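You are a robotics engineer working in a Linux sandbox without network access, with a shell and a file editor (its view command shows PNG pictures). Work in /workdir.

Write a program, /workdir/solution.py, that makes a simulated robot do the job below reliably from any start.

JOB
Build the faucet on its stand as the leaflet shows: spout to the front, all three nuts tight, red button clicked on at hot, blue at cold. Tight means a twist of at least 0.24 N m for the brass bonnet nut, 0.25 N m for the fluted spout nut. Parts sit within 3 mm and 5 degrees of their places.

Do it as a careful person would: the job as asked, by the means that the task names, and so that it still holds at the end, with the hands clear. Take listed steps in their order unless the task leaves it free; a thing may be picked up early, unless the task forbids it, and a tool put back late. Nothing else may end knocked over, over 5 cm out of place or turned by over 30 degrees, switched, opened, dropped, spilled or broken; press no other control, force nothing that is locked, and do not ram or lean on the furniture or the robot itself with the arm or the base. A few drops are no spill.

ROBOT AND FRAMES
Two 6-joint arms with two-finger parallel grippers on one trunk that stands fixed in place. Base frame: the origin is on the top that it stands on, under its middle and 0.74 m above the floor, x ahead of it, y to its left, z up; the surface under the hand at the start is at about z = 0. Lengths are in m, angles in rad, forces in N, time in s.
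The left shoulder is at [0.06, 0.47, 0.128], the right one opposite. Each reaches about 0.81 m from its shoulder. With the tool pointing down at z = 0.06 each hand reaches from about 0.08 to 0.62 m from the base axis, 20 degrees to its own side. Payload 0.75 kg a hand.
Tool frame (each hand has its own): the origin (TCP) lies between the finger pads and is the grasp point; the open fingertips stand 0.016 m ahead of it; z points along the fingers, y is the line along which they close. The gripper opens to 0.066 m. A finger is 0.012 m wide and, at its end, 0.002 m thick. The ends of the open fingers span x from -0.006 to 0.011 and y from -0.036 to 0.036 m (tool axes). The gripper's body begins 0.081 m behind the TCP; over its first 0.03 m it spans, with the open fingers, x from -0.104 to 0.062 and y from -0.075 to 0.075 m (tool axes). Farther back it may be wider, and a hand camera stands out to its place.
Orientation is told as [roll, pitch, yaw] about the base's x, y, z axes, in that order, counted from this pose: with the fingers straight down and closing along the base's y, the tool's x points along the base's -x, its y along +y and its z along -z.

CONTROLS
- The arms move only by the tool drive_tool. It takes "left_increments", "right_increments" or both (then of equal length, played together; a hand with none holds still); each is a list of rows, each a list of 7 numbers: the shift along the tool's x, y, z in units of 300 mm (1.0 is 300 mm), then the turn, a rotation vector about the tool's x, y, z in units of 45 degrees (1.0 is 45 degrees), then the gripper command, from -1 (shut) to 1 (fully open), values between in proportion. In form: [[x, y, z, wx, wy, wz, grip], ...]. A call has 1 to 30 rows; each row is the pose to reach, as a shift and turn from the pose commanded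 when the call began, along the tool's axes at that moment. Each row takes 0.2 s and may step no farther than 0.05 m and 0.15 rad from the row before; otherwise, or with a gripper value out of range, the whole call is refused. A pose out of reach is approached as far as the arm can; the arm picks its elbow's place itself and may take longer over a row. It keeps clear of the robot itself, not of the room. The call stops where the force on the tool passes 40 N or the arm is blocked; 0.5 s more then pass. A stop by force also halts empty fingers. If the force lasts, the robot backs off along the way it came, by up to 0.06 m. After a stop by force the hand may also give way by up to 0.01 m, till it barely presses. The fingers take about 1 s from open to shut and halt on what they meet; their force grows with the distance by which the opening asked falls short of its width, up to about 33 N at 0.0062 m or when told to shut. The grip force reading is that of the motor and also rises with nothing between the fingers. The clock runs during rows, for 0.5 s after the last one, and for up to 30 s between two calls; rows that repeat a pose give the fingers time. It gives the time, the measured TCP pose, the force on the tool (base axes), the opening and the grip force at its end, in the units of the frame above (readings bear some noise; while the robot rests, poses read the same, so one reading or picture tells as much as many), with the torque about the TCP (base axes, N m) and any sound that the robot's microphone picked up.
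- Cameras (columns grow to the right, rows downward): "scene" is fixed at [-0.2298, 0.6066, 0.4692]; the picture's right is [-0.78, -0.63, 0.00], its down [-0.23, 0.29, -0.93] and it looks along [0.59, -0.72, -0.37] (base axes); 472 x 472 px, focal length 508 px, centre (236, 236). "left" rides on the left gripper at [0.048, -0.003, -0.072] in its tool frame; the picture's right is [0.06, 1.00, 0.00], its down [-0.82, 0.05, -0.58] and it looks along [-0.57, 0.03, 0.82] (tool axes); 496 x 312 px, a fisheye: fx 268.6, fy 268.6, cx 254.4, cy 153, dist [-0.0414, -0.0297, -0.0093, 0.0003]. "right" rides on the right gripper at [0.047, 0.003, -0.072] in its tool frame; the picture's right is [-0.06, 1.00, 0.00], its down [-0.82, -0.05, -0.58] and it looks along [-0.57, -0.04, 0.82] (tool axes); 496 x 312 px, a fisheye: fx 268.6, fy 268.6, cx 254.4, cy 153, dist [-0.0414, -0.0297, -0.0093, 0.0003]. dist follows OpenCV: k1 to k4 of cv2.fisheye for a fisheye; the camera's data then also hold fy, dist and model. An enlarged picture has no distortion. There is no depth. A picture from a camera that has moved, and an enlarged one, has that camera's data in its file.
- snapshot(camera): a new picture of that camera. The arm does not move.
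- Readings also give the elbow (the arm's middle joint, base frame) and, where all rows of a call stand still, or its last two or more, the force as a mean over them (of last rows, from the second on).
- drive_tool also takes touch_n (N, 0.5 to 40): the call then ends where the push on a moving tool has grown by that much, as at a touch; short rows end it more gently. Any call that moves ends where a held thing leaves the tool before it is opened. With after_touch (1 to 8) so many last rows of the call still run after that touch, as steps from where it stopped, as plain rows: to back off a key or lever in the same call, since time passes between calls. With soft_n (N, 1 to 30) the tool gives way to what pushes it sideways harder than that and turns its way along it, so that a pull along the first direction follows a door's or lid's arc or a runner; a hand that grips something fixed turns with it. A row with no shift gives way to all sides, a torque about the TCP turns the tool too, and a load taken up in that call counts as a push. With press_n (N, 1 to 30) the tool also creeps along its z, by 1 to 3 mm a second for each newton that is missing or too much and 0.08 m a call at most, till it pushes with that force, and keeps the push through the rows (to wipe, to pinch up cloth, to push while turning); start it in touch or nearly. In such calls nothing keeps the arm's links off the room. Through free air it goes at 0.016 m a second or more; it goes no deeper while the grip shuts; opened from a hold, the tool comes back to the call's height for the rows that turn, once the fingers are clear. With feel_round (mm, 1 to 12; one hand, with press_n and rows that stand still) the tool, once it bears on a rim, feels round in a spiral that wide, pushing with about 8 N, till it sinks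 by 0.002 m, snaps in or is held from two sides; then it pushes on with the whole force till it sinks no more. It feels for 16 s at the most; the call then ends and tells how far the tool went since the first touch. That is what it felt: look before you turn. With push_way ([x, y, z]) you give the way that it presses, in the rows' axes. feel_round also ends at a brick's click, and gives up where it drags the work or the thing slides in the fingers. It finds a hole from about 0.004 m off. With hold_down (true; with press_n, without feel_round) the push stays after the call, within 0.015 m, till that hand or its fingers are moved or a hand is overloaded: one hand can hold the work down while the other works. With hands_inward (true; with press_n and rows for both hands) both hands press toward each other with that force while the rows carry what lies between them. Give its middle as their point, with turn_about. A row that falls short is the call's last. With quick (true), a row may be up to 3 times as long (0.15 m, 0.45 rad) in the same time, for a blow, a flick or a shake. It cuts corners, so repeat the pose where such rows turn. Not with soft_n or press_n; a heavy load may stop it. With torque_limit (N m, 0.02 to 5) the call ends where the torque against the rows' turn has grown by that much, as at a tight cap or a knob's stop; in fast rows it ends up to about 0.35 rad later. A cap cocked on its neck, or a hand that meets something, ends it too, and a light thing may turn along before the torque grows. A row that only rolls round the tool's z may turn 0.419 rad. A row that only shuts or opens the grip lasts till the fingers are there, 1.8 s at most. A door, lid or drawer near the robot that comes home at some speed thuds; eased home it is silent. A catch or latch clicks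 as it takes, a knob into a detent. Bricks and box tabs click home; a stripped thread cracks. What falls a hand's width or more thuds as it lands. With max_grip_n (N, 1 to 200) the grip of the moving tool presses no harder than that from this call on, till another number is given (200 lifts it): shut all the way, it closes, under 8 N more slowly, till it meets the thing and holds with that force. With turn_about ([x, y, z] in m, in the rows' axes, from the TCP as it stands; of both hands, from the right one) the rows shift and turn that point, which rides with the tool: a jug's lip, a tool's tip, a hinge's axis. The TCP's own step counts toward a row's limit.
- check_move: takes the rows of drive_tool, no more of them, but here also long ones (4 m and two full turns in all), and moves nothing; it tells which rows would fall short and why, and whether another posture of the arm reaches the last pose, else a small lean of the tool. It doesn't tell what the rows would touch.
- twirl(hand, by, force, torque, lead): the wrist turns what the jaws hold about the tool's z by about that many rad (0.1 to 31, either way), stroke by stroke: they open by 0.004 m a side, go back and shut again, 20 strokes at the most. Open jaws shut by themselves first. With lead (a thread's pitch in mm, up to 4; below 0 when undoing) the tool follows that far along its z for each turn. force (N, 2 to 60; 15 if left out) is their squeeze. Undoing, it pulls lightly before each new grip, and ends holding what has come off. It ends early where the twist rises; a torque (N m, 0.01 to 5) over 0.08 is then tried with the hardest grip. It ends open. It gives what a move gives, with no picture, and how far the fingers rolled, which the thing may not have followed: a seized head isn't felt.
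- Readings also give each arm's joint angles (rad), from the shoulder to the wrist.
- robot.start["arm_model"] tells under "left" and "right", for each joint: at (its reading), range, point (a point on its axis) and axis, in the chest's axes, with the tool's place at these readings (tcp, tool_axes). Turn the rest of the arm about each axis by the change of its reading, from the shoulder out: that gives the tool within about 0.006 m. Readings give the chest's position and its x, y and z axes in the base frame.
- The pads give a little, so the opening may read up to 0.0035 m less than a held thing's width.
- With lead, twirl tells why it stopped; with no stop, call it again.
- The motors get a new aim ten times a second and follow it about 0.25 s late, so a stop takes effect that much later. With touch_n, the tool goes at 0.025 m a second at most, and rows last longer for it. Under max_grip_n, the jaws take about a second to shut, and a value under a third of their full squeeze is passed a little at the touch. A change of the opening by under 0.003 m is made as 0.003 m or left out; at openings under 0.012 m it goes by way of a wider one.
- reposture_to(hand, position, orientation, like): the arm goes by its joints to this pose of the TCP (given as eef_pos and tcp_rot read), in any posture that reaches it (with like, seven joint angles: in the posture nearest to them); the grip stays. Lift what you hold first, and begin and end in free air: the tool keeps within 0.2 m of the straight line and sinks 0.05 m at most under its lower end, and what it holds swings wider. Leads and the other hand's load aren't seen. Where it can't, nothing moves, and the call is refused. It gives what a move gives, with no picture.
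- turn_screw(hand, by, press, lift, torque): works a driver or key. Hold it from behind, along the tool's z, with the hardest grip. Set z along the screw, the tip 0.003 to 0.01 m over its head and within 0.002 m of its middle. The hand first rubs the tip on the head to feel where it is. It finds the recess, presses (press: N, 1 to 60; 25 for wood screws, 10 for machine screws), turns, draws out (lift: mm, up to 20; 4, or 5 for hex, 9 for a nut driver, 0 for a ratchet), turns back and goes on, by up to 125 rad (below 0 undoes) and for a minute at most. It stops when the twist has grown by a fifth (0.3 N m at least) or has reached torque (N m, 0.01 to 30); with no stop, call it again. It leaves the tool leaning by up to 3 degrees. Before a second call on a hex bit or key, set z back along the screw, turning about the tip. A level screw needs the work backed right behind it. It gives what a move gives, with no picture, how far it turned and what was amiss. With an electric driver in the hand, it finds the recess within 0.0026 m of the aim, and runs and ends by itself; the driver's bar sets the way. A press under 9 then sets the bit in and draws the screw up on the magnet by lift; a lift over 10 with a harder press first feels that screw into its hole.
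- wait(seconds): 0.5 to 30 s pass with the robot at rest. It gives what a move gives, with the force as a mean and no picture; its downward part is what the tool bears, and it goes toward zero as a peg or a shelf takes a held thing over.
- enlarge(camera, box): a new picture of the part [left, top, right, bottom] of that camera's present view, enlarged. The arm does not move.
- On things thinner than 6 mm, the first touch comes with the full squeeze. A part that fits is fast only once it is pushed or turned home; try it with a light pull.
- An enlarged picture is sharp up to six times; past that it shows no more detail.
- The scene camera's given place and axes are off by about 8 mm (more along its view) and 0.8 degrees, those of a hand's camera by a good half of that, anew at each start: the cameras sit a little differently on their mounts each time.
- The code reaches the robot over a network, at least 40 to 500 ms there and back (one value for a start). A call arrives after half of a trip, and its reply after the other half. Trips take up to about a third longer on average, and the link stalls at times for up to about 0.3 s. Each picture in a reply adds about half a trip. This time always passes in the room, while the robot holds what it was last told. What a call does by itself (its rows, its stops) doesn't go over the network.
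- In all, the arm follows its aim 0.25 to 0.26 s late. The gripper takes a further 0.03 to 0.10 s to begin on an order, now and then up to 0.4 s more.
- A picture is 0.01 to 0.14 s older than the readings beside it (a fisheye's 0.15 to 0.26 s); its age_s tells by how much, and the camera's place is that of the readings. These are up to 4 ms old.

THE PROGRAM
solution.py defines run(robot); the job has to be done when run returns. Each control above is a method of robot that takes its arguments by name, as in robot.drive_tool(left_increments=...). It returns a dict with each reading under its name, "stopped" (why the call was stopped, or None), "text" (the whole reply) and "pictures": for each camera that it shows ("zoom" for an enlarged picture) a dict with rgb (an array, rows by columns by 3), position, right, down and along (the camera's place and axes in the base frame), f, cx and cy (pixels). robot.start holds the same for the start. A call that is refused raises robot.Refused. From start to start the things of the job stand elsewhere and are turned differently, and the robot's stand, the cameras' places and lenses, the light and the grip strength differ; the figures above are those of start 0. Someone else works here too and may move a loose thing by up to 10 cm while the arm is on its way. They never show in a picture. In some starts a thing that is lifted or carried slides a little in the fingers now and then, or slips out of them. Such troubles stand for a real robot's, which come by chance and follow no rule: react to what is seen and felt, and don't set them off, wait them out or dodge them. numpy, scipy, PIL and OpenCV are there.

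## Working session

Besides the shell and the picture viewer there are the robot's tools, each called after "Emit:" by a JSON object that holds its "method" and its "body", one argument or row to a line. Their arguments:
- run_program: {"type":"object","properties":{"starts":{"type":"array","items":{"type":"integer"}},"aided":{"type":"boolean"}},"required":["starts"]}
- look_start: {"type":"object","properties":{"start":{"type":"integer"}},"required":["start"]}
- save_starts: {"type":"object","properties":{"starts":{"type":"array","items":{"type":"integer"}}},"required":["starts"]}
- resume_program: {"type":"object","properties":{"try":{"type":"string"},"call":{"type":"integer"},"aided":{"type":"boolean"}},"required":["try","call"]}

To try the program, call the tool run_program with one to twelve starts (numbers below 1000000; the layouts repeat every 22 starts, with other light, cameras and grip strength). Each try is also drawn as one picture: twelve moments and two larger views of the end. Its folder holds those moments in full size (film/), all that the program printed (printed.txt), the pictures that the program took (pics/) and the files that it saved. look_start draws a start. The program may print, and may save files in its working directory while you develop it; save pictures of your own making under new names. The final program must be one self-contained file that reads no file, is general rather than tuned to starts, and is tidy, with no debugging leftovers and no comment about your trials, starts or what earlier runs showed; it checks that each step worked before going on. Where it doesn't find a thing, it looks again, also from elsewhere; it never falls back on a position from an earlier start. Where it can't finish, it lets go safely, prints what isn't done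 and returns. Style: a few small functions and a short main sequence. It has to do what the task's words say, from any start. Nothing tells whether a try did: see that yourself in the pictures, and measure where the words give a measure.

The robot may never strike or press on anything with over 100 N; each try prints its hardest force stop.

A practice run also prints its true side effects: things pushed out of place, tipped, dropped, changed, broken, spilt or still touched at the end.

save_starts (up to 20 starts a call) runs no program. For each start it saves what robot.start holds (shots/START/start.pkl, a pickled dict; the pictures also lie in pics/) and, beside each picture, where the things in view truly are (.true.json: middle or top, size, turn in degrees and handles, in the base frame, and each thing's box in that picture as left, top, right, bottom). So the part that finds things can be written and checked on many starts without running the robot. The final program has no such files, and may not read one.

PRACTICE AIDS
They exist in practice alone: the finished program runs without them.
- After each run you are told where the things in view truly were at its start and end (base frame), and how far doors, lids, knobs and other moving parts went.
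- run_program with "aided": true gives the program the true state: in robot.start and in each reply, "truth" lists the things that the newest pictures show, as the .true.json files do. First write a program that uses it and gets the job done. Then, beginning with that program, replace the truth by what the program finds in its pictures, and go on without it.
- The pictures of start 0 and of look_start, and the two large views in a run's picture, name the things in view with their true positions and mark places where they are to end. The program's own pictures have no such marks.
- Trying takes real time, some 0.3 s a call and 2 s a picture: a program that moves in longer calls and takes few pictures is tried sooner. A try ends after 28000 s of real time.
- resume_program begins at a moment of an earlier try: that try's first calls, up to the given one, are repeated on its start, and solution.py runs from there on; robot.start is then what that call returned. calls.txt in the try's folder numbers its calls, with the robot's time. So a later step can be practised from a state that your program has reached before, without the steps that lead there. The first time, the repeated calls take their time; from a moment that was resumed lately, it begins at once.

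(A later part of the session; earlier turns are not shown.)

```bash
cd /workdir; cat src/g_skills.py; cat src/e_scene.py
```

```text
# ---------------------------------------------------------------- taking and laying down

SLIDES = np.vstack([lattice(MM, 0.5 * MM, BACK, LEFT) - depth * MM * UP for depth in range(3, 13)])
TILTS = np.array([vector for vector in lattice(0.85, 0.12, BACK, LEFT) if np.linalg.norm(vector) < 0.85])


def sight(hand, part, shifts, swing):
    """A part's pose and how clearly it shows, from a close look; it may be shifted, and its far end swung round.

    If that suits clearly better, a held part has slid down in the fingers, and a ring is cocked.
    """
    shape, held = part.kind.shape, part is hand.load
    place = hand.tool @ part.place if held else part.place
    view = hand.close_up(placed(place, shape.cloud))
    turns = np.zeros((1, 3)) if shape.round and tilt(place) < 1 else lattice(swing / shape.size, MM / shape.size, UP)
    found, clarity = match(view, shape, place, shifts, turns)
    others = [match(view, shape, place, SLIDES, turns)] if held else []
    if part.kind is seal_ring:
        others.append(match(view, shape, upright(*place[:3, 3], bearing(place[:, 0])), lattice(10 * MM, MM, BACK, LEFT), TILTS))
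    for other, then in others:
        if then > 1.1 * clarity: log('   other? %.2f -> %.2f' % (clarity, then), mm(gap(place, other)))  #D
        step = gap(found, other)
        if then > 1.25 * max(clarity, 0.7 * part.kind.clarity) and (step[2] < -3 * MM or np.hypot(*step[3:5]) > 0.1):
            found, clarity = other, then
    tag = ('held ' if hand.load else 'pre ' if shifts[:, 0].any() else 'set ') + part.kind.name  #D
    log('  ', tag, keep_fit(view, tag, shape, found, guess=place), brief(found), 'moved', mm(gap(place, found))[[0, 1, 2, 5]], 'c %.2f' % clarity, truth(hand.robot, tag, found), 'slide', (hand.errors[18:20] / MM).round(1))  #D
    return found, clarity / part.kind.clarity


def see_load(hand):
    """Looks how the part sits in the fingers; tells whether it shows there much as it was gripped."""
    place, clarity = sight(hand, hand.load, lattice(3 * MM, 0.5 * MM, BACK, LEFT), 6 * MM)
    step, hand.load.place = gap(hand.tool @ hand.load.place, place), invert(hand.tool) @ place
    return clarity > 0.7 and step[2] > -4 * MM and np.hypot(*step[3:5]) < 0.2


def in_fingers(hand, look=False):
    """Whether the load is still held: a firm grip tells by its width, a light one only by sight."""
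    if hand.grip.shut:
        return see_load(hand)
    if look and hand.holding():
        see_load(hand)
    return hand.holding()


def check_grip(hand, look=False):
    if not in_fingers(hand, look):
        raise Trouble(f'the {hand.load.kind.name} is not in the fingers')


def take_hold(hand, part, grip, hold):
    """Brings the open fingers down round a part and grips it; beside a thin part they first feel for the floor."""
    tool = part.place @ hold
    hand.settle(tool, (0.5 if grip.shut else 1.5) * MM)
    if part.cloud()[:, 2].max() < FLOOR[cells(part.place[:3, 3])] + 5 * MM:
        hand.inch(tool, 4)
        hand.follow([hand.angles], 0)
    log('   reach', mm(gap(tool, hand.tool)), hand.force)  #D
    if hand.above(tool) > 2.5 * MM:
        raise Trouble(f'something keeps the fingers from the {part.kind.name}')
    hand.jaws(grip.shut * MM)
    log('   shut', mm(gap(tool, hand.tool))[:3], 'w %.1f' % (hand.width / MM), 'f', hand.reply[hand.side + '_grasp_force'])  #D
    hand.grip, hand.load = grip, Part(part.kind, invert(hand.tool) @ part.place)
    hand.load.place[1, 3] = invert(hold)[1, 3]
    if not grip.shut:
        check_grip(hand)


def pick_up(bench, carry):
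    """Looks at a part closely, grips and raises it. Tells whether it has it, or else has to plan for it anew."""
    hand, part, grip = carry.hand, carry.part, carry.grip
    hand.opening, hand.load, planned = OPEN, None, part.place @ carry.hold
    above = min(part.cloud()[:, 2].max() - planned[2, 3] + 30 * MM, 55 * MM)
    bench.travel(hand, raised(planned, above))
    hand.locate()
    part.place, clarity = sight(hand, part, lattice(6 * MM, 0.5 * MM, BACK, LEFT), 6 * MM)
    tool = part.place @ carry.hold
    if clarity < 0.6:
        raise Trouble(f'the {part.kind.name} is not where it was')
    if np.hypot(*gap(planned, tool)[3:5]) > 0.2:
        return False
    hand.jaws(grip.approach * MM)
    hand.settle(raised(tool, above - 8 * MM), 1.2 * MM)
    take_hold(hand, part, grip, carry.hold)
    if grip.shut:
        hand.inch(raised(tool, hand.above(tool) + 4 * MM), 24, way=-1, clear=-np.inf)
        if not see_load(hand):
            let_go(hand)
            part.place = part.place @ upright(0, 0, 0, 10 * DEGREE)
            return False
    hand.rise(15 * MM, pace=MM)
    hand.rise(25 * MM)
    check_grip(hand)
    bench.loose.remove(part)
    return True


def let_go(hand):
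    """Opens the fingers and draws them up clear of the part; returns that."""
    part, hand.load = Part(hand.load.kind, hand.tool @ hand.load.place), None
    hand.follow([hand.angles], 0)
    hand.jaws(hand.grip.release * MM)
    hand.rise(max(part.cloud()[:, 2].max() + 22 * MM - hand.tool[2, 3], 20 * MM))
    return part


def lay_down(bench, hand, goal):
    tool = goal @ invert(hand.load.place)
    bench.travel(hand, raised(tool, 12 * MM))
    check_grip(hand)
    hand.inch(tool, 4, clear=2 * MM)
    part = let_go(hand)
    log('   laid', brief(part.place))  #D
    part.place = pose([*part.place[:2, 3], goal[2, 3]], goal[:3, :3])
    bench.loose.append(part)
    return part


def open_hand(hand):
    if hand.load:
        let_go(hand)
    else:
        hand.jaws(min(hand.width + 8 * MM, OPEN))
        hand.rise(30 * MM)


def free_hand(bench):
    """After a mishap: lays down what the hand still holds and returns it, else opens the hand and draws it up."""
    hand = bench.busy
    if hand is None:
        return None
    if hand.load and hand.holding():
        part, hold = Part(hand.load.kind, hand.tool @ hand.load.place), invert(hand.load.place)
        rooms, places = bench.rooms(part), free_places(bench, part, part.place)[:400]
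        _, goal = min(places, key=lambda place: place[0] + effort(hand, raised(place[1] @ hold, 4 * MM), 30 * MM, hand.grip.release * MM, rooms))
        hand.rise(np.clip(bench.top(part.place) + 5 * MM - part.place[2, 3], 5 * MM, 90 * MM))
        return lay_down(bench, hand, goal)
    open_hand(hand)
    return None


# ---------------------------------------------------------------- fitting by touch

TIGHT = 0.45  # N m at the wrist's motor: what the nuts need, the joint's friction and a margin


SEARCH = np.c_[np.r_[np.zeros((2, 3)), circle(1.4 * MM, 0)[[0, 3, 1, 4, 2, 5]]], np.zeros((8, 3))]


def find_way_on(hand, aim, rim):
    """Sets the held part on the mouth of its post, at the height rim above aim, hopping about until it goes in; gives the aim that fits."""
    for hop, shift in enumerate(SEARCH):
        target = nudged(aim, shift)
        if hop:
            hand.rise(4 * MM, pace=2 * MM)
            hand.settle(raised(target, rim + 5 * MM), 0.6 * MM)
        depth = min(2 * MM, rim)
        hand.inch(raised(target, rim - depth), 4, clear=depth + MM)
        if hand.above(aim) < rim - 1.8 * MM:
            return target
    raise Trouble(f'the {hand.load.kind.name} does not find its way on')


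def wiggle(hand, aim, radius):
    """Presses lightly and feels round in a circle, with a slight twist."""
    centre = raised(aim, hand.above(aim) - MM)
    steps = [size * radius * np.array([np.cos(angle), np.sin(angle), 0, 0, 0, 10 * np.sin(2 * angle)])
             for angle, size in zip(np.arange(12) * np.pi / 4, [0.5, *[1] * 9, 0.5, 0])]
    if not hand.follow(hand.path([nudged(centre, step) for step in steps], 1), 5, hand.downward()):
        hand.check_stop()
    log('   wiggle %.1f' % (radius / MM), mm(gap(aim, hand.tool))[:3])  #D


def lower(hand, aim, push, slack):
    """Brings the held part down its post until the hand is at aim or within slack of it, feeling for the way where it is held up."""
    hand.inch(aim, 4)
    level, tries = hand.above(aim), 0
    while hand.above(aim) > (1.5 * MM if tries < 2 else slack):
        if tries == 4:
            raise Trouble(f'the {hand.load.kind.name} does not go on')
        tries += 1
        wiggle(hand, aim, (0.2 + tries) * MM)
        hand.inch(aim, push)
        if hand.above(aim) < level - 4 * MM:
            level, tries = hand.above(aim), 1


def press_on(bench, part, push, below, spin):
    """Presses on a part's face until it gives no more; tells how far it stands above its place, down to so far below."""
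    hand, hold = come_over(bench, part, replace(part.kind.face, spins=(spin, spin + 180)))
    aim = part.place @ hold
    hand.inch(raised(aim, -below), push)
    if hand.above(aim) > 2 * MM and push > 4:
        wiggle(hand, aim, 1.2 * MM)
        hand.inch(raised(aim, -below), push)
    proud = hand.above(aim)
    hand.follow([hand.angles], 0)
    hand.opening = part.kind.face.release * MM
    hand.rise(15 * MM)
    log('   proud %.1f' % (proud / MM))  #D
    return proud


def screw_stroke(hand, rows):
    """Turns the held nut clockwise by two thirds of a turn, pressing lightly; tells whether it got tight on the way."""
    clockwise = -np.sign(hand.true_forward(hand.angles)[1][5, 5]) * np.eye(6)[5]
    order = hand.angles + hand.lead(hand.angles, hand.downward(), 2) * (clockwise == 0)
    for stretch in np.linspace(0, 240 * DEGREE, rows + 1)[1:].reshape(-1, 30):
        if not hand.send([order + clockwise * angle for angle in stretch], torque_limit=0.12):
            break
    else:
        log('   stroke', brieft(hand.tool), 'w %.1f Mz %.2f' % (hand.width / MM, hand.twist), hand.force)  #D
        return False
    order[5] = hand.angles[5]
    for _ in range(12):
        order = order + clockwise * 3 * DEGREE
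        if not hand.send([order] * 2):
            raise Trouble('a nut jams')
        log('    creep', brieft(hand.tool), 'lag %.2f Mz %.2f w %.1f' % ((order - hand.angles) @ clockwise * STIFFNESS[5], hand.twist, hand.width / MM))  #D
        if hand.twist > TIGHT:
            return True
    return False


def tighten(bench, part, seat, brisk=0):
    """Screws a nut down to the height seat, stroke by stroke; the first so many may be brisk."""
    hand, grip = bench.nearest_hand(part.place), part.kind.grip
    first = bearing(hand.arm(part.place)) + 135 * DEGREE
    position, flat = [*part.place[:2, 3], seat + grip.tool(0, 0)[2, 3] + 3 * MM], bearing(part.place[:, 0])
    hand.opening = grip.release * MM
    for stroke in range(12):
        tool = pose(position, pointing(first + wrapped(flat - first, 60 * DEGREE)))
        if stroke == 0:
            bench.travel(hand, raised(tool, 45 * MM))
            hand.locate()
            hand.settle(raised(tool, 35 * MM), 1.5 * MM)
        else:
            hand.follow([np.r_[hand.angles[:5], hand.angles_for(tool)[5]]], 0, quick=True)
        hand.move(tool, pace=5 * MM)
        hand.jaws(0)
        if not -3 < hand.width / MM - grip.width < 7:
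            raise Trouble(f'the fingers missed the {part.kind.name}')
        tight, flat = screw_stroke(hand, 30 if stroke < brisk else 60), bearing(-hand.tool[:, 0])
        hand.follow([hand.angles], 0)
        hand.jaws(grip.release * MM)
        part.place = upright(*position[:2], seat if tight else part.place[2, 3], flat)
        if tight:
            return hand.rise(20 * MM)
    raise Trouble(f'the {part.kind.name} does not get tight')


def skew(bench, part, yaws):
    """Looks how a part is turned on its post; tells how far that is from the nearest of the yaws."""
    hand, middle, size = bench.nearest_hand(part.place), part.cloud().mean(0), part.kind.shape.size
    for side in (0, 0.6, -0.6):
        hand.opening = OPEN
        over = upright(*middle[:2], 0.19 + size / 5, bearing(hand.arm(part.place)) + side)
        bench.travel(hand, over @ pose([-0.03, 0, 0], pointing(0)))
        hand.locate()
        place, clarity = sight(hand, part, lattice(MM, 0.5 * MM, UP), min(0.8 * size, 50 * MM))
        if clarity > 0.8:
            part.place = upright(*part.place[:3, 3], bearing(place[:, 0]))
            return min((wrapped(bearing(place[:, 0]) - yaw * DEGREE) for yaw in yaws), key=abs)
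    raise Trouble(f'the {part.kind.name} does not show on its post')


def swing(bench, part, angle):
    """Turns a part on its post."""
    hand, hold = come_over(bench, part, part.kind.lever)
    take_hold(hand, part, part.kind.lever, hold)
    aim = goal = part.place @ upright(0, 0, 0, angle) @ invert(hand.load.place)
    for _ in range(4):
        hand.move(aim, pace=2 * MM, press=0)
        aim = nudged(aim, 0.8 * gap(hand.tool, goal) * [1, 1, 0, 0, 0, 1])
        log('    swing', mm(gap(goal, hand.tool)), hand.force)  #D
    part.place = upright(*part.place[:3, 3], bearing(let_go(hand).place[:, 0]))


# ---------------------------------------------------------------- the bench

CELL = 2 * MM
XS, YS = np.arange(-0.26, 0.3, CELL), np.arange(-0.52, 0.52, CELL)
X, Y = np.meshgrid(XS, YS, indexing='ij')
ON_BOARD, ON_STAND = ((x0 < X) & (X < x1) & (y0 < Y) & (Y < y1) for x0, x1, y0, y1 in (BOARD, STAND))
FLOOR = np.where(ON_STAND, STAND_TOP, ON_BOARD * BOARD_TOP)
KERBS = cv2.dilate(FLOOR, np.ones((3, 3), np.uint8))
LEAFLET = np.maximum(X - BOARD[1] - 3 * MM, 0) * 1.75 * (abs(Y) < 0.27)
POSTS = np.vstack([shape.cloud + [0, y, STAND_TOP] for shape, y in ((SIDE_POST, HOT), (MIDDLE_POST, MIDDLE), (SIDE_POST, COLD))])
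BARE = [((-52, 38, -60), (-26, 65, 25)), ((-9, -12, -50), (10, 12, 30))]


def cells(points):
    return tuple(np.clip(((points[..., k] - ticks[0]) / CELL + 0.5).astype(int), 0, len(ticks) - 1) for k, ticks in enumerate((XS, YS)))


def swollen(image, radius):
    size = 2 * round(radius / CELL) + 1
    return cv2.dilate(image.astype(np.float32), cv2.getStructuringElement(cv2.MORPH_ELLIPSE, (size, size)))


def relief(points):
    """A height map of points."""
    heights = np.zeros(X.shape)
    np.maximum.at(heights, cells(points), points[:, 2])
    return cv2.morphologyEx(heights, cv2.MORPH_CLOSE, np.ones((3, 3), np.uint8))


def tones(view):
    """The picture's colours against that of the board."""
    rgb, shown = overhead(view, XS, YS, BOARD_TOP)
    wood = rgb[shown & ON_BOARD & (swollen(ON_STAND, 20 * MM) == 0)] + 5
    warmth = wood[:, 0] / wood[:, 2]
    ratio = (cv2.GaussianBlur(view.rgb, None, 0.7) + 5) / (np.median(wood[warmth >= np.percentile(warmth, 25)], 0) if len(wood) else 150)
    return (np.log(ratio) @ [[100, 0, 0], [-100, -100, 100], [0, 100, 0]]).astype(np.float32)


def coloured(tone, colour):
    return np.any([cv2.inRange(tone, low, high) for low, high in colour], 0)


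class Survey:
    """Several wide views of the bench, searched together."""

    def __init__(self, views):
        self.views, self.tones = views, [tones(view) for view in views]
        self.near = [np.hypot(X - view.eye[0], Y - view.eye[1]) < 0.34 for view in views]

    def gathered(self, images, heights):
        """For each cell: the sum of the views' images at that height over it, and how many views show it."""
        total = np.zeros((*X.shape, 2))
        for view, near, image in zip(self.views, self.near, images):
            pixels = view.pixels(np.c_[X[near], Y[near], heights[near]])
            x, y = np.clip(pixels + 0.5, 0, np.array(image.shape[::-1]) - 1).astype(int).T
            total[near] += np.c_[image[y, x], np.ones(len(x))] * view.clear[y, x, None]
        return total[..., 0], total[..., 1]

    def candidates(self, kind, rests, free):
        """The likeliest ways for the kind to rest, each with the cells where the colours allow it."""
        images, shares, options = [coloured(tone, kind.colour) for tone in self.tones], {}, []
        for rest in rests:
            share = 0
            for x, y, z in np.round(placed(rest, kind.spots * MM) / [CELL, CELL, 4 * MM]).astype(int):
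                if z not in shares:
                    votes, voters = self.gathered(images, FLOOR + z * 4 * MM)
                    votes = (votes / (voters + 0.3)).astype(np.float32)
                    shares[z] = free * (votes - cv2.blur(votes, (45, 45)) / 3)
                share = share + np.roll(shares[z], (-x, -y), (0, 1)) / len(kind.spots)
            options.append(((share * free).max(), rest, np.flatnonzero(free & (share > 0.3))))
        return [(rest, chosen) for _, rest, chosen in sorted(options, key=lambda option: -option[0])[:60] if len(chosen)]

    def clarity(self, shape, rest, feet):
        """How clearly the views show the shape's outline, for each of these places of its foot."""
        total, axes = np.zeros((2, len(feet))), rest[:3, :3]
        tiles = np.floor(feet[:, :2] / 0.07) @ [1, 100]
        for tile in np.unique(tiles):
            chosen = np.flatnonzero(tiles == tile)
            middle = feet[chosen].mean(0)
            for view, near in zip(self.views, self.near):
                if near[cells(middle)] and view.shows(view.pixels(feet[chosen] + 10 * MM * UP)).any():
                    points, along = rough_outline(shape, tuple(np.round(5 * unit(view.eye - middle) @ axes)))
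                    total[:, chosen] += view.agreement(points @ axes.T, along @ axes.T, feet[chosen], 1.2 * MM)
        return total[0] / (total[1] + 0.5)

    def resting(self, shape, place):
        """How a part near the board's edge rests: tipped steeply across it only if the views bear that out."""
        tipped = settled(shape, place)
        if tilt(tipped) < 0.35:
            return tipped
        return max(place, tipped, key=lambda way: self.clarity(shape, way, way[:3, 3] + lattice(2 * MM, MM, BACK, LEFT)).max())

    def find(self, kind, rests, count, free):
        """Up to count parts of a kind; the cells that they take up are struck from free."""
        sightings, parts = [], []
        for rest, chosen in self.candidates(kind, rests, free & ~(ON_STAND & (len(rests) > 100))):
            feet = np.c_[X.flat[chosen], Y.flat[chosen], FLOOR.flat[chosen]] + rest[:3, 3]
            clarity = self.clarity(kind.shape, rest, feet)
            sightings += [(clarity[k], pose(feet[k], rest[:3, :3])) for k in np.flatnonzero(clarity > kind.clarity)]
        for clarity, place in sorted(sightings, key=lambda sighting: -sighting[0]):
            if len(parts) <= count and free[cells(placed(place, kind.spots * MM))].all():  #D
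                log('   found', kind.name, '%.2f' % clarity, brief(place), 'SPARE' if len(parts) == count else '')  #D
                if len(parts) == count: break  #D
            if len(parts) < count and free[cells(placed(place, kind.spots * MM))].all():
                parts.append(Part(kind, self.resting(kind.shape, place)))
                free &= ~footprint(parts[-1], 4 * MM)
        return parts

    def clutter(self):
        """A height map of all that shows on the board, such as holders, and of bulky things beside it."""
        edges, voters = self.gathered([np.hypot(*view.grain(1.0)[..., :2].T).T for view in self.views], FLOOR + 8 * MM)
        low = cv2.medianBlur((edges > 0.3 * (voters + 1)).astype(np.uint8), 3) > 0
        low &= swollen(~ON_BOARD | ON_STAND, 8 * MM) == 0
        heights = (BOARD_TOP + 16 * MM) * (swollen(swollen(low, 4 * MM) == 0, 8 * MM) == 0)
        bare, solid = [coloured(tone, BARE) for tone in self.tones], ~ON_BOARD & (LEAFLET == 0)
        for height in (40 * MM, 60 * MM, 80 * MM):
            votes, voters = self.gathered(bare, np.full(X.shape, height))
            solid &= (votes == 0) & (voters > 1)
            heights[swollen(swollen(~solid, 14 * MM) == 0, 14 * MM) > 0] = height
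        return heights


def settled(shape, place):
    """The pose that a part takes where it lies across the edge of the board."""
    points = placed(place, shape.cloud)
    floor = FLOOR[cells(points)]
    if np.ptp(floor) != BOARD_TOP:
        return place
    levers = np.c_[np.ones(len(points)), points[:, :2] - place[:2, 3]]
    rise, along_x, along_y = linprog(levers.mean(0), -levers, points[:, 2] - floor, bounds=(None, None)).x
    return nudged(place, np.array([0, 0, rise, along_y, -along_x, 0])) if np.hypot(along_x, along_y) > 0.05 else place


def footprint(part, margin):
    """The cells that a part covers, with its holes and a margin."""
    covered = cv2.morphologyEx(relief(part.cloud() + UP), cv2.MORPH_CLOSE, cv2.getStructuringElement(cv2.MORPH_ELLIPSE, (17, 17)))
    return swollen(covered, margin) > 0


class Room:
    """Tells how far points keep from a height map."""

    def __init__(self, heights):
        self.layers = np.array([-swollen(-heights, 2 * MM), *(swollen(heights, margin * MM) for margin in range(0, 13, 2))])

    def clearance(self, points):
        """In mm, up to 12; -2 where they graze it and -4 where they hit it."""
        return 2 * (self.layers[(slice(None), *cells(points))] < points[:, 2]).all(1).sum() - 4

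    def lift(self, points):
        """How far the points must rise to pass over everything near them."""
        return (self.layers[-1][cells(points)] - points[:, 2]).max()
```

```bash
cd /workdir; for s in 70 71 72 73 74 75 76 77 78 79 80 81; do echo "--- $s"; awk '/^== STEP/{s=$3} /TROUBLE|CRASH|force on the tool|LOCATE/{print s,$0}' runs/061_start$s/dev.log | cut -c1-170; done; cat st; cat mo; cat tr
```

```text
--- 70
4    #370 drive_tool: stopped in row 2 (right hand): the force on the tool passed its limit at 40 N (the readings are from after the stop); the commanded pose is now the 
6   TROUBLE the bonnet nut is not where it was
--- 71
3    #292 drive_tool: stopped in row 2 (left hand): the force on the tool passed its limit at 41 N (the readings are from after the stop); the commanded pose is now the m
--- 72
2    #221 drive_tool: stopped in row 2 (left hand): the force on the tool passed its limit at 40 N (the readings are from after the stop); the commanded pose is now the m
10   TROUBLE the right hand was stopped: stopped in row 2 (right hand): the held thing left the tool; the commanded pose is now the measured one
10   TROUBLE the seal ring is not in the fingers
--- 73
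0   TROUBLE the deck plate is not where it was
2    #271 drive_tool: stopped in row 2 (left hand): the force on the tool passed its limit at 40 N (the readings are from after the stop); the commanded pose is now the m
3    #343 drive_tool: stopped in row 2 (left hand): the force on the tool passed its limit at 40 N (the readings are from after the stop); the commanded pose is now the m
8   TROUBLE the right hand was stopped: stopped in row 2 (right hand): the held thing left the tool; the commanded pose is now the measured one
9   TROUBLE the spout does not find its way on
10   TROUBLE the right hand was stopped: stopped in row 2 (right hand): the held thing left the tool; the commanded pose is now the measured one
--- 74
3    #288 drive_tool: stopped in row 2 (left hand): the force on the tool passed its limit at 40 N (the readings are from after the stop); the commanded pose is now the m
--- 75
2    #223 drive_tool: stopped in row 2 (left hand): the force on the tool passed its limit at 40 N (the readings are from after the stop); the commanded pose is now the m
3    #297 drive_tool: stopped in row 2 (left hand): the force on the tool passed its limit at 40 N (the readings are from after the stop); the commanded pose is now the m
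10   TROUBLE the seal ring is not on its post
10   TROUBLE the right hand was stopped: stopped in row 12 (right hand): the held thing left the tool; the commanded pose is now the measured one
10   TROUBLE the right hand was stopped: stopped in row 12 (right hand): the held thing left the tool; the commanded pose is now the measured one
10   TROUBLE the seal ring is not in the fingers
10   TROUBLE the right hand was stopped: stopped in row 5 (right hand): the held thing left the tool; the commanded pose is now the measured one
11   TROUBLE the spout nut is not where it was
11   TROUBLE the spout nut does not find its way on
11   TROUBLE the spout nut does not find its way on
11   TROUBLE the right hand was stopped: stopped in row 2 (right hand): the held thing left the tool; the commanded pose is now the measured one
11   TROUBLE no spout nut is to be seen
11   CRASH Traceback (most recent call last):
--- 76
2    #226 drive_tool: stopped in row 2 (left hand): the force on the tool passed its limit at 40 N (the readings are from after the stop); the commanded pose is now the m
6   TROUBLE the left hand was stopped: stopped in row 6 (left hand): the held thing left the tool; the commanded pose is now the measured one
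8   TROUBLE the seal ring is not on its post
8   TROUBLE the right hand was stopped: stopped in row 11 (right hand): the held thing left the tool; the commanded pose is now the measured one
8   TROUBLE the seal ring does not go home
8   TROUBLE the right hand was stopped: stopped in row 5 (right hand): the held thing left the tool; the commanded pose is now the measured one
8   TROUBLE the seal ring does not go home
8   TROUBLE the seal ring does not go home
8   TROUBLE the seal ring does not go home
8   CRASH ceback (most recent call last):
--- 77
2    #230 drive_tool: stopped in row 2 (left hand): the force on the tool passed its limit at 40 N (the readings are from after the stop); the commanded pose is now the m
3   TROUBLE the gasket does not find its way on
3   TROUBLE the gasket is not where it was
3    #480 drive_tool: stopped in row 2 (left hand): the force on the tool passed its limit at 40 N (the readings are from after the stop); the commanded pose is now the m
5   TROUBLE the right hand was stopped: stopped in row 15 (right hand): the held thing left the tool; the commanded pose is now the measured one
6   TROUBLE no bonnet nut is to be seen
6   TROUBLE no bonnet nut is to be seen
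6   TROUBLE no bonnet nut is to be seen
6   TROUBLE no bonnet nut is to be seen
6   CRASH ^^^
--- 78
   LOCATE FAILED 0.05 k001_locate
--- 79
3    #308 drive_tool: stopped in row 2 (left hand): the force on the tool passed its limit at 40 N (the readings are from after the stop); the commanded pose is now the m
--- 80
--- 81
4    #353 drive_tool: stopped in row 2 (right hand): the force on the tool passed its limit at 43 N (the readings are from after the stop); the commanded pose is now the 
8   TROUBLE the right hand was stopped: stopped in row 2 (right hand): the held thing left the tool; the commanded pose is now the measured one
8   TROUBLE the right hand was stopped: stopped in row 2 (right hand): the held thing left the tool; the commanded pose is now the measured one
13   TROUBLE the left hand was stopped: stopped in row 5 (left hand): the held thing left the tool; the commanded pose is now the measured one
#!/bin/bash
# st RUN STEP [lines] [width]: the log of one step
d=$(ls -d /workdir/runs/${1}* | tail -1)
awk -v s="$2" '/^== STEP/{on=($3==s)} /^== END/{on=0} on' $d/dev.log | sed 's/  */ /g; s/\[ /[/g; s/ (the readings are from after the stop)//; s/; the commanded pose is now the measured one//' | grep -vE '^ (found|tips|locate)' | head -${3:-40} | cut -c1-${4:-200}
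#!/usr/bin/env python3
# mo cols size  RUNPREFIX:kNNN ...  -> v/a.png (raw picture beside overlay when suffix +)
import sys,glob,os
from PIL import Image, ImageDraw
cols,size=int(sys.argv[1]),int(sys.argv[2]); ims=[]
for a in sys.argv[3:]:
    r,k=a.split(':'); d=sorted(glob.glob('/workdir/runs/'+r+'*'))[-1]
    for kk in k.split(','):
        f=glob.glob(d+'/k'+kk.rstrip('+r')+'_*.png')[0]; o=d+'/o'+os.path.basename(f)[1:-4]+'.jpg'
        l=[Image.open(f).rotate(180)] if kk[-1] in '+r' or not os.path.exists(o) else []
        if os.path.exists(o) and kk[-1]!='r': l.append(Image.open(o))
        for m in l:
            s=size/max(m.size); m=m.convert('RGB').resize((int(m.width*s),int(m.height*s)),Image.LANCZOS); ImageDraw.Draw(m).text((3,3),r[-2:]+' '+os.path.basename(f)[:-4],fill=(255,255,0)); ims.append(m)
w=max(m.width for m in ims); h=max(m.height for m in ims); cols=min(cols,len(ims))
W=Image.new('RGB',(w*cols,h*((len(ims)+cols-1)//cols)))
for i,m in enumerate(ims): W.paste(m,(w*(i%cols),h*(i//cols)))
W.save('/workdir/v/a.png')
#!/bin/bash
# tr RUN from to
d=$(ls -d /workdir/runs/$1* | tail -1); awk -v a=$2 -v b=$3 '{n=substr($1,2)+0; if(n>=a&&n<=b)print}' $d/trace.log | sed 's/\. / /g; s/\.\]/]/g; s/  */ /g; s/\[ /[/g'
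```

```bash
cd /workdir; ./st 061_start77 3 60 200; ./st 061_start77 6 70 200
```

```text
== STEP 3 gasket y=102 call 232 t=427 17:30:52 cpu 25 rss 408
 plan gasket left 2.7 (-43.9 251.9 35.3 h-45 l8) -> (0.1 101.4 100.9 h-60 l8)
 restate [0.2 -0.8 1.5 -0.2 -0. 0. ] [5.8 -8.1 3.3] True
 pre gasket k021 (-42.8 252.1 20.4 y-0 t0.0) moved [1.2 0.1 0. -0. ] c 0.32 TRUE d[-0.2 -0.1 0.3] z20 y0 t0 slide [-0.3 -0. ]
 settle 0.2/0.8 0.7/0.9 0.5/0.1
 settle 0.4/-0.5
 reach [-0.4 -0.1 -0.5 0. 0.3 0.1] [1.2 -0.7 4.4]
 shut [-0.3 0.5 -1. ] w 23.8 f 29.1
 held gasket k022 (-0.5 102.2 132.9 y-15 t0.1) moved [-0.3 0.5 -0. 0. ] c 0.20 TRUE d[0.5 -0.2 -0.1] z132 y-15 t0 slide [0.1 0.1]
 settle 0.7/-3.6 1.3/0.4 1.1/0.8 0.2/-2.5
 sink 4 1.7/8~0.7 1.6/9~0.5 1.5/12~0.4 [-0.2 0.3]
 settle 0.5/-0.1
 sink 4 4.0/4~0.5 1.6/8~0.6 1.6/5~0.6 1.5/4~0.6 [0.6 0.1]
 settle 0.9/-0.1 0.6/1.8 0.7/-0.4 0.2/0.5
 sink 4 2.3/3~0.6 1.7/5~0.5 1.6/13~0.5 [-0.2 -0.5]
 settle 1.1/-0.4 1.1/-0.1 0.5/0.1
 sink 4 5.5/2~0.3 3.9/4~0.3 3.0/5~0.2 2.1/-0~0.4 [0.2 0.4]
 settle 0.6/-0.3
 sink 4 4.7/-2~0.8 2.1/4~0.2 1.6/10~0.2 1.5/12~0.3 [0.2 -0.3]
 settle 0.7/-0.1 0.8/-0.1 1.1/-0.5 1.1/0.7 0.3/0.3
 sink 4 4.7/4~0.6 1.6/7~0.5 1.5/8~0.5 1.5/12~0.4 [-0.3 -0.2]
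 settle 1.1/4.2 0.6/-3.2
 sink 4 1.3/5~0.3 1.2/10~0.3 1.2/0~0.8 [-0.3 0.7]
 settle 0.8/-1.2 0.5/0.1
 sink 4 1.4/5~0.6 1.2/8~0.7 1.2/11~0.7 [-0.1 0.6]
 TROUBLE the gasket does not find its way on
 sink 4 9.4/5~0.7 5.4/2~1.7 2.6/7~1.0 2.6/12~1.0 2.5/13~0.9 [-0.5 0.8]
 laid (-135.4 105.8 2.5 y-30 t0.0)
 plan gasket left 4.5 (-135.9 103.8 18.3 h-75 l8) -> (0.1 101.4 104.3 h-60 l8)
 pre gasket k037 (-136.0 104.0 0.0 y0 t0.0) moved [0. 0. 0. 0.] c -0.00 TRUE d[-36. 84. 0.8] z0 y-36 t0 slide [0.3 -0.3]
 TROUBLE the gasket is not where it was
 plan gasket left 4.5 (-171.9 187.8 18.3 h-75 l8) -> (0.1 101.4 104.3 h-60 l8)
 pre gasket k052 (-172.7 189.2 0.0 y-0 t0.0) moved [-0.7 1.2 0. -0. ] c 0.36 TRUE d[0.7 -1.2 0.7] z0 y-36 t0 slide [0.5 0.3]
 settle 0.1/-0.5
 settle 0.1/0.2
 sink 4 -1.3/16 -1.4/18 -1.5/20 [-0.1 0.1]
 reach [-0.1 0.1 -1.3 -0.3 -0.3 0.1] [1.6 -4.2 1.5]
 shut [0.1 0.2 -1.2] w 23.6 f 28.8
 held gasket k053 (1.9 102.9 130.7 y16 t0.5) moved [-0. 0.2 -0. 0. ] c 0.21 TRUE d[1.1 0.1 0.1] z130 y-21 t1 slide [0.1 0. ]
 settle 0.4/-0.2
 sink 4 2.3/-2~0.3 1.4/10~0.8 1.3/14~0.7 [0.1 -0.7]
 settle 0.8/-1.2 0.4/2.0 1.3/-2.6 0.6/1.9 1.0/-0.1 1.4/-0.8 0.8/-0.7 0.9/1.1
 sink 4 1.8/4~0.6 1.1/10~1.3 0.9/13~1.3 [-0. -1.3]
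 settle 0.6/-0.3
 sink 4 5.5/3~0.7 1.2/9~1.0 1.0/14~0.8 [-0.8 0.2]
 settle 1.5/-3.3 0.7/1.9 0.1/-0.5
 sink 4 2.2/4~0.4 1.2/4~0.5 -2.3/2~0.6 [-0.6 -0.1]
 sink 4 33.0/3 32.1/9 [-0.6 -0.2]
 wiggle 1.2 [0.1 -0.2 31.5]
 sink 32 30.1/8 26.8/11 .. 10.8/12 9.3/11 2.7/9 -4.0/10 [0.2 0.5]
 settle 0.9/-3.5 0.8/-0.0 0.8/0.7 0.8/1.3 1.2/1.0 1.1/0.1 0.9/0.3 1.2/0.1
 #480 drive_tool: stopped in row 2 (left hand): the force on the tool passed its limit at 40 N
 sink 32 44.3/5 45.2/2 .. -0.3/14 -0.5/20 -0.6/28 -0.5/20 [0.3 0.1]
 proud -0.0
== STEP 6 bonnet nut y=102 call 755 t=1415 17:59:10 cpu 80 rss 409
 restate [0.1 0.1 0.4 -0. -0. -0. ] [5.1 3.1 1.6] True
 TROUBLE no bonnet nut is to be seen
 TROUBLE no bonnet nut is to be seen
 TROUBLE no bonnet nut is to be seen
 TROUBLE no bonnet nut is to be seen
 CRASH ^^^
 File "solution.py", line 1609, in mount
 left = put_on(bench, fetch(bench, step), step).place
 ~~~~~^^^^^^^^^^^^^
 File "solution.py", line 1549, in fetch
 survey(bench, step.kind)
 ~~~~~~^^^^^^^^^^^^^^^^^^
 File "solution.py", line 1113, in survey
 views += [bench.look_from(hand, x + back, y + out, 0.19, inward, lean) for x, y, inward, lean in VIEWPOINTS]
 ~~~~~~~~~~~~~~~^^^^^^^^^^^^^^^^^^^^^^^^^^^^^^^^^^^^^^^^^^^^^
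 File "solution.py", line 1068, in look_from
 self.travel(hand, pose([x, y * hand.outward, z], pointing(-inward * hand.outward, lean)))
 ~~~~~~~~~~~^^^^^^^^^^^^^^^^^^^^^^^^^^^^^^^^^^^^^^^^^^^^^^^^^^^^^^^^^^^^^^^^^^^^^^^^^^^^^^
 File "solution.py", line 1063, in travel
 hand.move(*map(hand.within_reach, way))
 ~~~~~~~~~^^^^^^^^^^^^^^^^^^^^^^^^^^^^^^
 File "solution.py", line 699, in move
 if not self.follow(self.path(goals, pace), press):
 ~~~~~~~~~~~^^^^^^^^^^^^^^^^^^^^^^^^^^^^^^^
 File "solution.py", line 679, in follow
 done = self.send([(self.order + orders[0]) / 2, *orders, orders[-1]], **options)
 File "solution.py", line 638, in send
 trace_call(self, batch) #D
 ~~~~~~~~~~^^^^^^^^^^^^^
 File "solution.py", line 1807, in trace_call
 if h.robot.n - _mark[0] > STEP_CALLS or h.robot.n > ALL_CALLS: raise SystemError('too many calls')
 ^^^^^^^^^^^^^^^^^^^^^^^^^^^^^^^^^^^
SystemError: too many calls
```

```bash
cd /workdir; ./st 061_start77 5 70 200; echo; ./st 061_start76 8 90 190
```

```text
== STEP 5 bonnet nut y=-102 call 560 t=1009 17:47:08 cpu 61 rss 408
 plan bonnet nut right 0.6 (-36.1 -316.0 34.0 h-0 l0) -> (1.3 -100.3 92.0 h45 l0)
 restate [0.6 -1. 0.7 -0.2 -0.1 -0.5] [-5.1 -4.9 -5. ] True
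 pre bonnet nut k056 (-36.9 -315.5 12.0 y0 t0.0) moved [1.1 0.5 -0. 0. ] c 0.21 TRUE d[-0.1 0.5 0. ] z12 y0 t0 slide [0. -0.1]
 settle 1.2/0.1
 settle 0.9/0.2
 reach [0.9 0.3 0.2 0.1 0.1 -0.1] [2. -0.3 5. ]
 shut [0.2 0.4 -0.8] w 31.0 f 29.1
 #574 drive_tool: stopped in row 15 (right hand): the held thing left the tool
 TROUBLE the right hand was stopped: stopped in row 15 (right hand): the held thing left the tool
 restate [0.8 -0.7 -0. -0.2 -0.2 -0.3] [3.9 2.4 3. ] True
 settle 0.6/0.5
 sink 4 35.0/5 31.6/4 .. 7.8/4 5.0/5 1.0/5 -3.3/3 [-0.2 -0.1]
 proud -10.3
 plan bonnet nut left 7.7 (-36.1 316.0 34.0 h-0 l0) -> (-135.0 43.1 22.0 h-90 l0)
 pre bonnet nut k071 (-36.4 315.0 12.0 y-0 t0.0) moved [1.6 -1. 0. -0.1] c 0.24 TRUE d[-0.6 -0. -0. ] z12 y0 t0 slide [0.1 0.1]
 settle 0.6/0.8
 settle 0.3/0.1
 reach [-0.3 0.1 0.1 -0. -0.1 0.1] [1.6 -0.8 4.7]
 shut [-0.5 0.1 -0.1] w 31.0 f 28.8
 sink 4 4.3/3~0.9 0.3/2~0.9 -1.7/8~0.7 -1.7/10~0.6 -1.8/14~0.6 [-0.4 -0.4]
 laid (-135.4 44.5 -1.8 y-90 t0.3)
 plan bonnet nut right 0.1 (-135.4 46.4 22.0 h90 l0) -> (1.3 -100.3 92.0 h45 l0)
 pre bonnet nut k072 (-133.8 44.3 0.0 y-90 t0.0) moved [1.5 -0.1 0. 0.2] c 0.30 TRUE d[-0.2 -0.3 -0. ] z0 y-90 t0 slide [0.6 -0.1]
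 settle 1.0/-0.9
 settle 0.4/-0.7
 reach [0.1 0.4 -0.7 -0.2 0.1 -0.1] [2.1 2. 4.2]
 shut [-0.2 0.4 -1.1] w 31.2 f 28.8
 other? 0.18 -> 0.37 [0.2 0. -5.7 0. -0. -0.9]
 held bonnet nut k073 (0.1 -101.2 126.0 y-136 t0.3) moved [0.2 0. -5.7 -0.9] c 0.37 TRUE d[-0.1 0.2 1. ] z127 y224 t0 slide [-0. -0.1]
 settle 0.4/-1.2
 sink 4 21.7/5~0.2 18.6/4~0.1 .. 4.3/4~0.3 1.0/4~0.6 -1.9/4~0.2 -4.9/4~0.6 [-0.5 0.2]
 sink 4 23.4/2 20.1/5 .. 3.3/4 0.3/3 -1.0/11 -1.0/19 [0.1 0.1]
 settle 0.7/0.2
 stroke (-0.3 -101.9 85.7 h-74 l0) w 31.0 Mz 0.11 [-1.2 -3.5 6.4]
 stroke (-0.2 -101.8 88.3 h-74 l0) w 31.0 Mz 0.11 [2.7 0.8 9.7]
 stroke (-0.3 -101.3 85.5 h-74 l0) w 31.0 Mz 0.06 [-2.3 -2.7 3.9]
 stroke (-0.4 -102.1 85.7 h-73 l0) w 31.0 Mz 0.05 [3.2 -0.8 9.6]
 stroke (-0.6 -102.7 88.5 h-74 l0) w 31.0 Mz 0.04 [-0.5 -2. 6.2]
 stroke (-1.0 -101.4 87.5 h-72 l0) w 31.0 Mz 0.31 [-1.9 -2.7 5.3]
 #749 drive_tool: stopped in row 3 (right hand): the torque grew by the amount asked
 creep (0.6 -101.7 88.0 h165 l0) lag 0.73 Mz 0.32 w 31.2
 creep (0.5 -101.7 88.1 h163 l0) lag 0.84 Mz 0.49 w 31.2

== STEP 8 seal ring y=0 call 690 t=1170 17:57:36 cpu 49 rss 428
 plan seal ring right 10.3 (148.5 -244.8 34.5 h30 l17) -> (-0.8 -1.5 132.0 h60 l17)
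 pre seal ring k046 (152.3 -244.8 20.0 y-0 t0.0) moved [2.3 -0.8 0. -0. ] c 0.33 TRUE d[-2.3 -0.2 -0. ] z20 y0 t0 slide [0.1 0.6]
 settle 0.5/-0.0
 settle 1.5/-0.1 0.9/-0.9 0.4/1.2 0.8/0.9 1.2/-1.3 1.0/0.9 0.9/-1.0 1.1/0.1
 reach [-0.2 1.1 0.1 0.1 -0.1 0. ] [8.5 2.8 -3.6]
 shut [-0.3 0.6 0.5] w 39.1 f 0.1
 up 24 -0.9/-7~0.7 2.3/-7~0.4 [-0.1 0.4]
 held seal ring k047 (152.9 -244.2 26.3 y0 t0.2) moved [0.8 0.3 -0. 0. ] c 0.31 TRUE d[-2. -0.8 0.7] z27 y0 t0 slide [0.1 0.6]
 held seal ring k048 (152.8 -244.0 67.7 y0 t0.2) moved [0.1 0. -0. 0. ] c 0.31 TRUE d[-1.8 -1. 0.3] z68 y0 t0 slide [0.1 0.6]
 held seal ring k049 (0.8 -1.2 138.8 y30 t0.3) moved [-0.1 -0.1 -0. 0. ] c 0.30 TRUE d[-0.8 -0.8 0.2] z138 y30 t1 slide [0.1 0.4]
 settle 0.5/-1.1
 sink 4 13.7/4~0.4 11.7/5~0.5 10.8/4~0.4 3.3/1~1.5 -0.9/6~0.5 -4.2/6~0.5 [-0.4 -0.2]
 settle 0.9/1.3 0.4/0.3
 other? 0.25 -> 0.32 [0. -0.8 0. 24.8 -15.9 -1.1]
 pre seal ring k050 (0.0 -0.8 112.0 y-5 t29.5) moved [0. -0.8 0. -1.1] c 0.32 TRUE d[-1.5 -1.3 2.3] z97 y37 t40 slide [0. 0.7]
 TROUBLE the seal ring is not on its post
 settle 0.4/-0.1
 other? 0.25 -> 0.33 [-0.3 -1. 0. 26.1 -13.3 -1.6]
 pre seal ring k051 (-0.3 -1.0 112.0 y-5 t29.3) moved [-0.3 -1. 0. -1.6] c 0.33 TRUE d[-1.2 -1.2 2.3] z97 y37 t40 slide [-0. 0.7]
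 plan seal ring right 7.7 (-1.7 -4.1 125.4 h58 l21) -> (-135.0 3.6 13.3 h90 l8)
 pre seal ring k052 (-0.2 -0.8 112.0 y-5 t29.3) moved [0.1 0.2 0. -0. ] c 0.28 TRUE d[-1.3 -1.3 2.2] z97 y37 t40 slide [-0. 0.6]
 settle 0.4/0.6
 settle 0.9/0.3 0.7/0.5 1.0/0.0 1.5/0.0 0.3/1.3 0.4/0.2
 reach [0.3 0.3 0.2 0.2 -0.1 -0. ] [-3.9 -6.9 -0.5]
 shut [0.1 0.6 0.1] w 38.4 f 8.7
 up 24 -0.9/-7~0.6 2.5/-6~0.7 [-0.7 -0.2]
 other? 0.21 -> 0.25 [0.5 1.1 0. 11.7 -0.2 -5.6]
 held seal ring k053 (-0.5 -1.2 118.5 y-5 t28.9) moved [0.8 0.3 0. -0. ] c 0.21 TRUE d[-2.1 -0.9 2.8] z104 y37 t39 slide [-0. 0.6]
 #760 drive_tool: stopped in row 11 (right hand): the held thing left the tool
 TROUBLE the right hand was stopped: stopped in row 11 (right hand): the held thing left the tool
 #761 drive_tool: stopped in row 3 (right hand): the held thing left the tool
 restate [1.4 -0.6 0.5 -0.3 -0.6 0. ] [2.9 2.8 -0.5] True
 settle 1.0/-0.1 0.2/-0.4
 other? 0.27 -> 0.33 [0.6 -0.9 0. 15.4 -16.9 -0.8]
 pre seal ring k054 (-0.2 -1.1 112.0 y-0 t0.0) moved [-0.2 -1.1 0. -0. ] c 0.27 TRUE d[-1.8 -1.9 2. ] z97 y45 t40 slide [0. 0.8]
 settle 0.3/0.8 0.4/0.0
 sink 4 65.6/4 62.3/6 59.9/5 57.7/5 56.3/8 55.5/16 [-0.7 1.3]
 proud 55.5
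 settle 0.4/-0.8
 sink 4 67.8/4 64.7/4 62.7/5 61.3/7 56.6/7 55.0/15 54.9/16 [1.4 0.2]
 proud 54.9
 settle 0.7/-0.6
 sink 4 67.5/4 64.9/5 63.5/10 63.4/11 [0.5 0.6]
 proud 63.4
 settle 0.4/-0.1
 sink 4 69.7/4 66.0/1 .. 53.4/4 51.1/10 50.8/14 50.7/14 [-0.4 0.9]
 proud 50.7
 TROUBLE the seal ring does not go home
 settle 0.6/0.2
 other? 0.11 -> 0.27 [0.3 -2.2 0. 31.5 -11.6 0.9]
 pre seal ring k055 (0.3 -2.2 112.0 y-2 t33.5) moved [0.3 -2.2 0. 0.9] c 0.27 TRUE d[-0.9 1.2 2.3] z100 y44 t32 slide [0. -0.2]
 plan seal ring right 8.4 (-1.4 -7.6 123.9 h59 l34) -> (-135.0 1.9 13.0 h90 l0)
 pre seal ring k056 (1.4 0.5 112.0 y-2 t33.5) moved [1.2 2.7 0. -0. ] c 0.29 TRUE d[-2.1 -1.4 2.3] z100 y44 t32 slide [0.1 -0. ]
 settle 0.4/0.4
 settle 0.2/0.3
 reach [0.2 -0. 0.3 0.1 -0.1 0.1] [0.5 1.2 4. ]
 shut [-1. 0.6 -0.4] w 38.2 f 3.5
 up 24 1.4/-5~0.4 6.7/-6~0.6 [-0.6 -0.1]
 other? 0.24 -> 0.26 [0.6 2.2 0. 1.6 1.7 -3. ]
 held seal ring k057 (3.0 1.5 122.8 y-3 t33.9) moved [2.1 1.2 0. 0. ] c 0.24 TRUE d[-3.6 -2.4 3.5] z113 y45 t30 slide [0.1 -0. ]
 #852 drive_tool: stopped in row 5 (right hand): the held thing left the tool
 TROUBLE the right hand was stopped: stopped in row 5 (right hand): the held thing left the tool
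 #853 drive_tool: stopped in row 3 (right hand): the held thing left the tool
 restate [-0.2 0. 0.3 0. 0. 0. ] [-1.9 -2.8 -4.9] True
 settle 0.3/-0.2
 other? 0.11 -> 0.26 [2.2 1.5 0. -9. 30.8 -0.3]
 pre seal ring k058 (0.2 0.6 112.0 y0 t0.0) moved [0.2 0.6 -0. 0. ] c 0.11 TRUE d[0.7 0.4 2. ] z101 y39 t32 slide [0.1 0.6]
 settle 0.9/-0.6 0.2/-0.3
 sink 4 67.5/4 64.7/5 63.6/9 63.1/18 [-0.3 1.1]
 proud 63.1
 settle 0.5/-1.7
 sink 4 68.2/3 65.1/5 .. 59.2/5 57.9/6 52.2/5 50.8/15 [-0.1 0.3]
 proud 50.8
 settle 0.2/0.7
 sink 4 70.8/5 68.3/5 .. 58.5/4 56.2/8 55.3/12 55.0/17 [0.2 1.1]
 proud 55.0
 settle 0.9/0.4 0.5/-0.7
 sink 4 66.9/4 63.8/5 62.3/5 55.8/5 54.6/8 [0.3 0.2]
 proud 54.6
 TROUBLE the seal ring does not go home
 settle 0.5/-0.1
 other? 0.06 -> 0.20 [2.3 1.3 -0. -22.1 33.7 -0.6]
 pre seal ring k059 (-0.0 0.4 112.0 y0 t0.0) moved [-0. 0.4 -0. 0. ] c 0.06 TRUE d[2. 1.6 2. ] z102 y32 t40 slide [0. -0.1]
 settle 1.0/1.2 0.5/-0.7
 sink 4 68.1/4 65.4/5 64.7/11 64.6/16 [-0.8 0.1]
 proud 64.6
 settle 0.6/-0.7
 sink 4 69.3/4 66.6/5 .. 52.7/5 51.3/4 48.1/9 47.3/10 [0.6 0.2]
 proud 47.3
```

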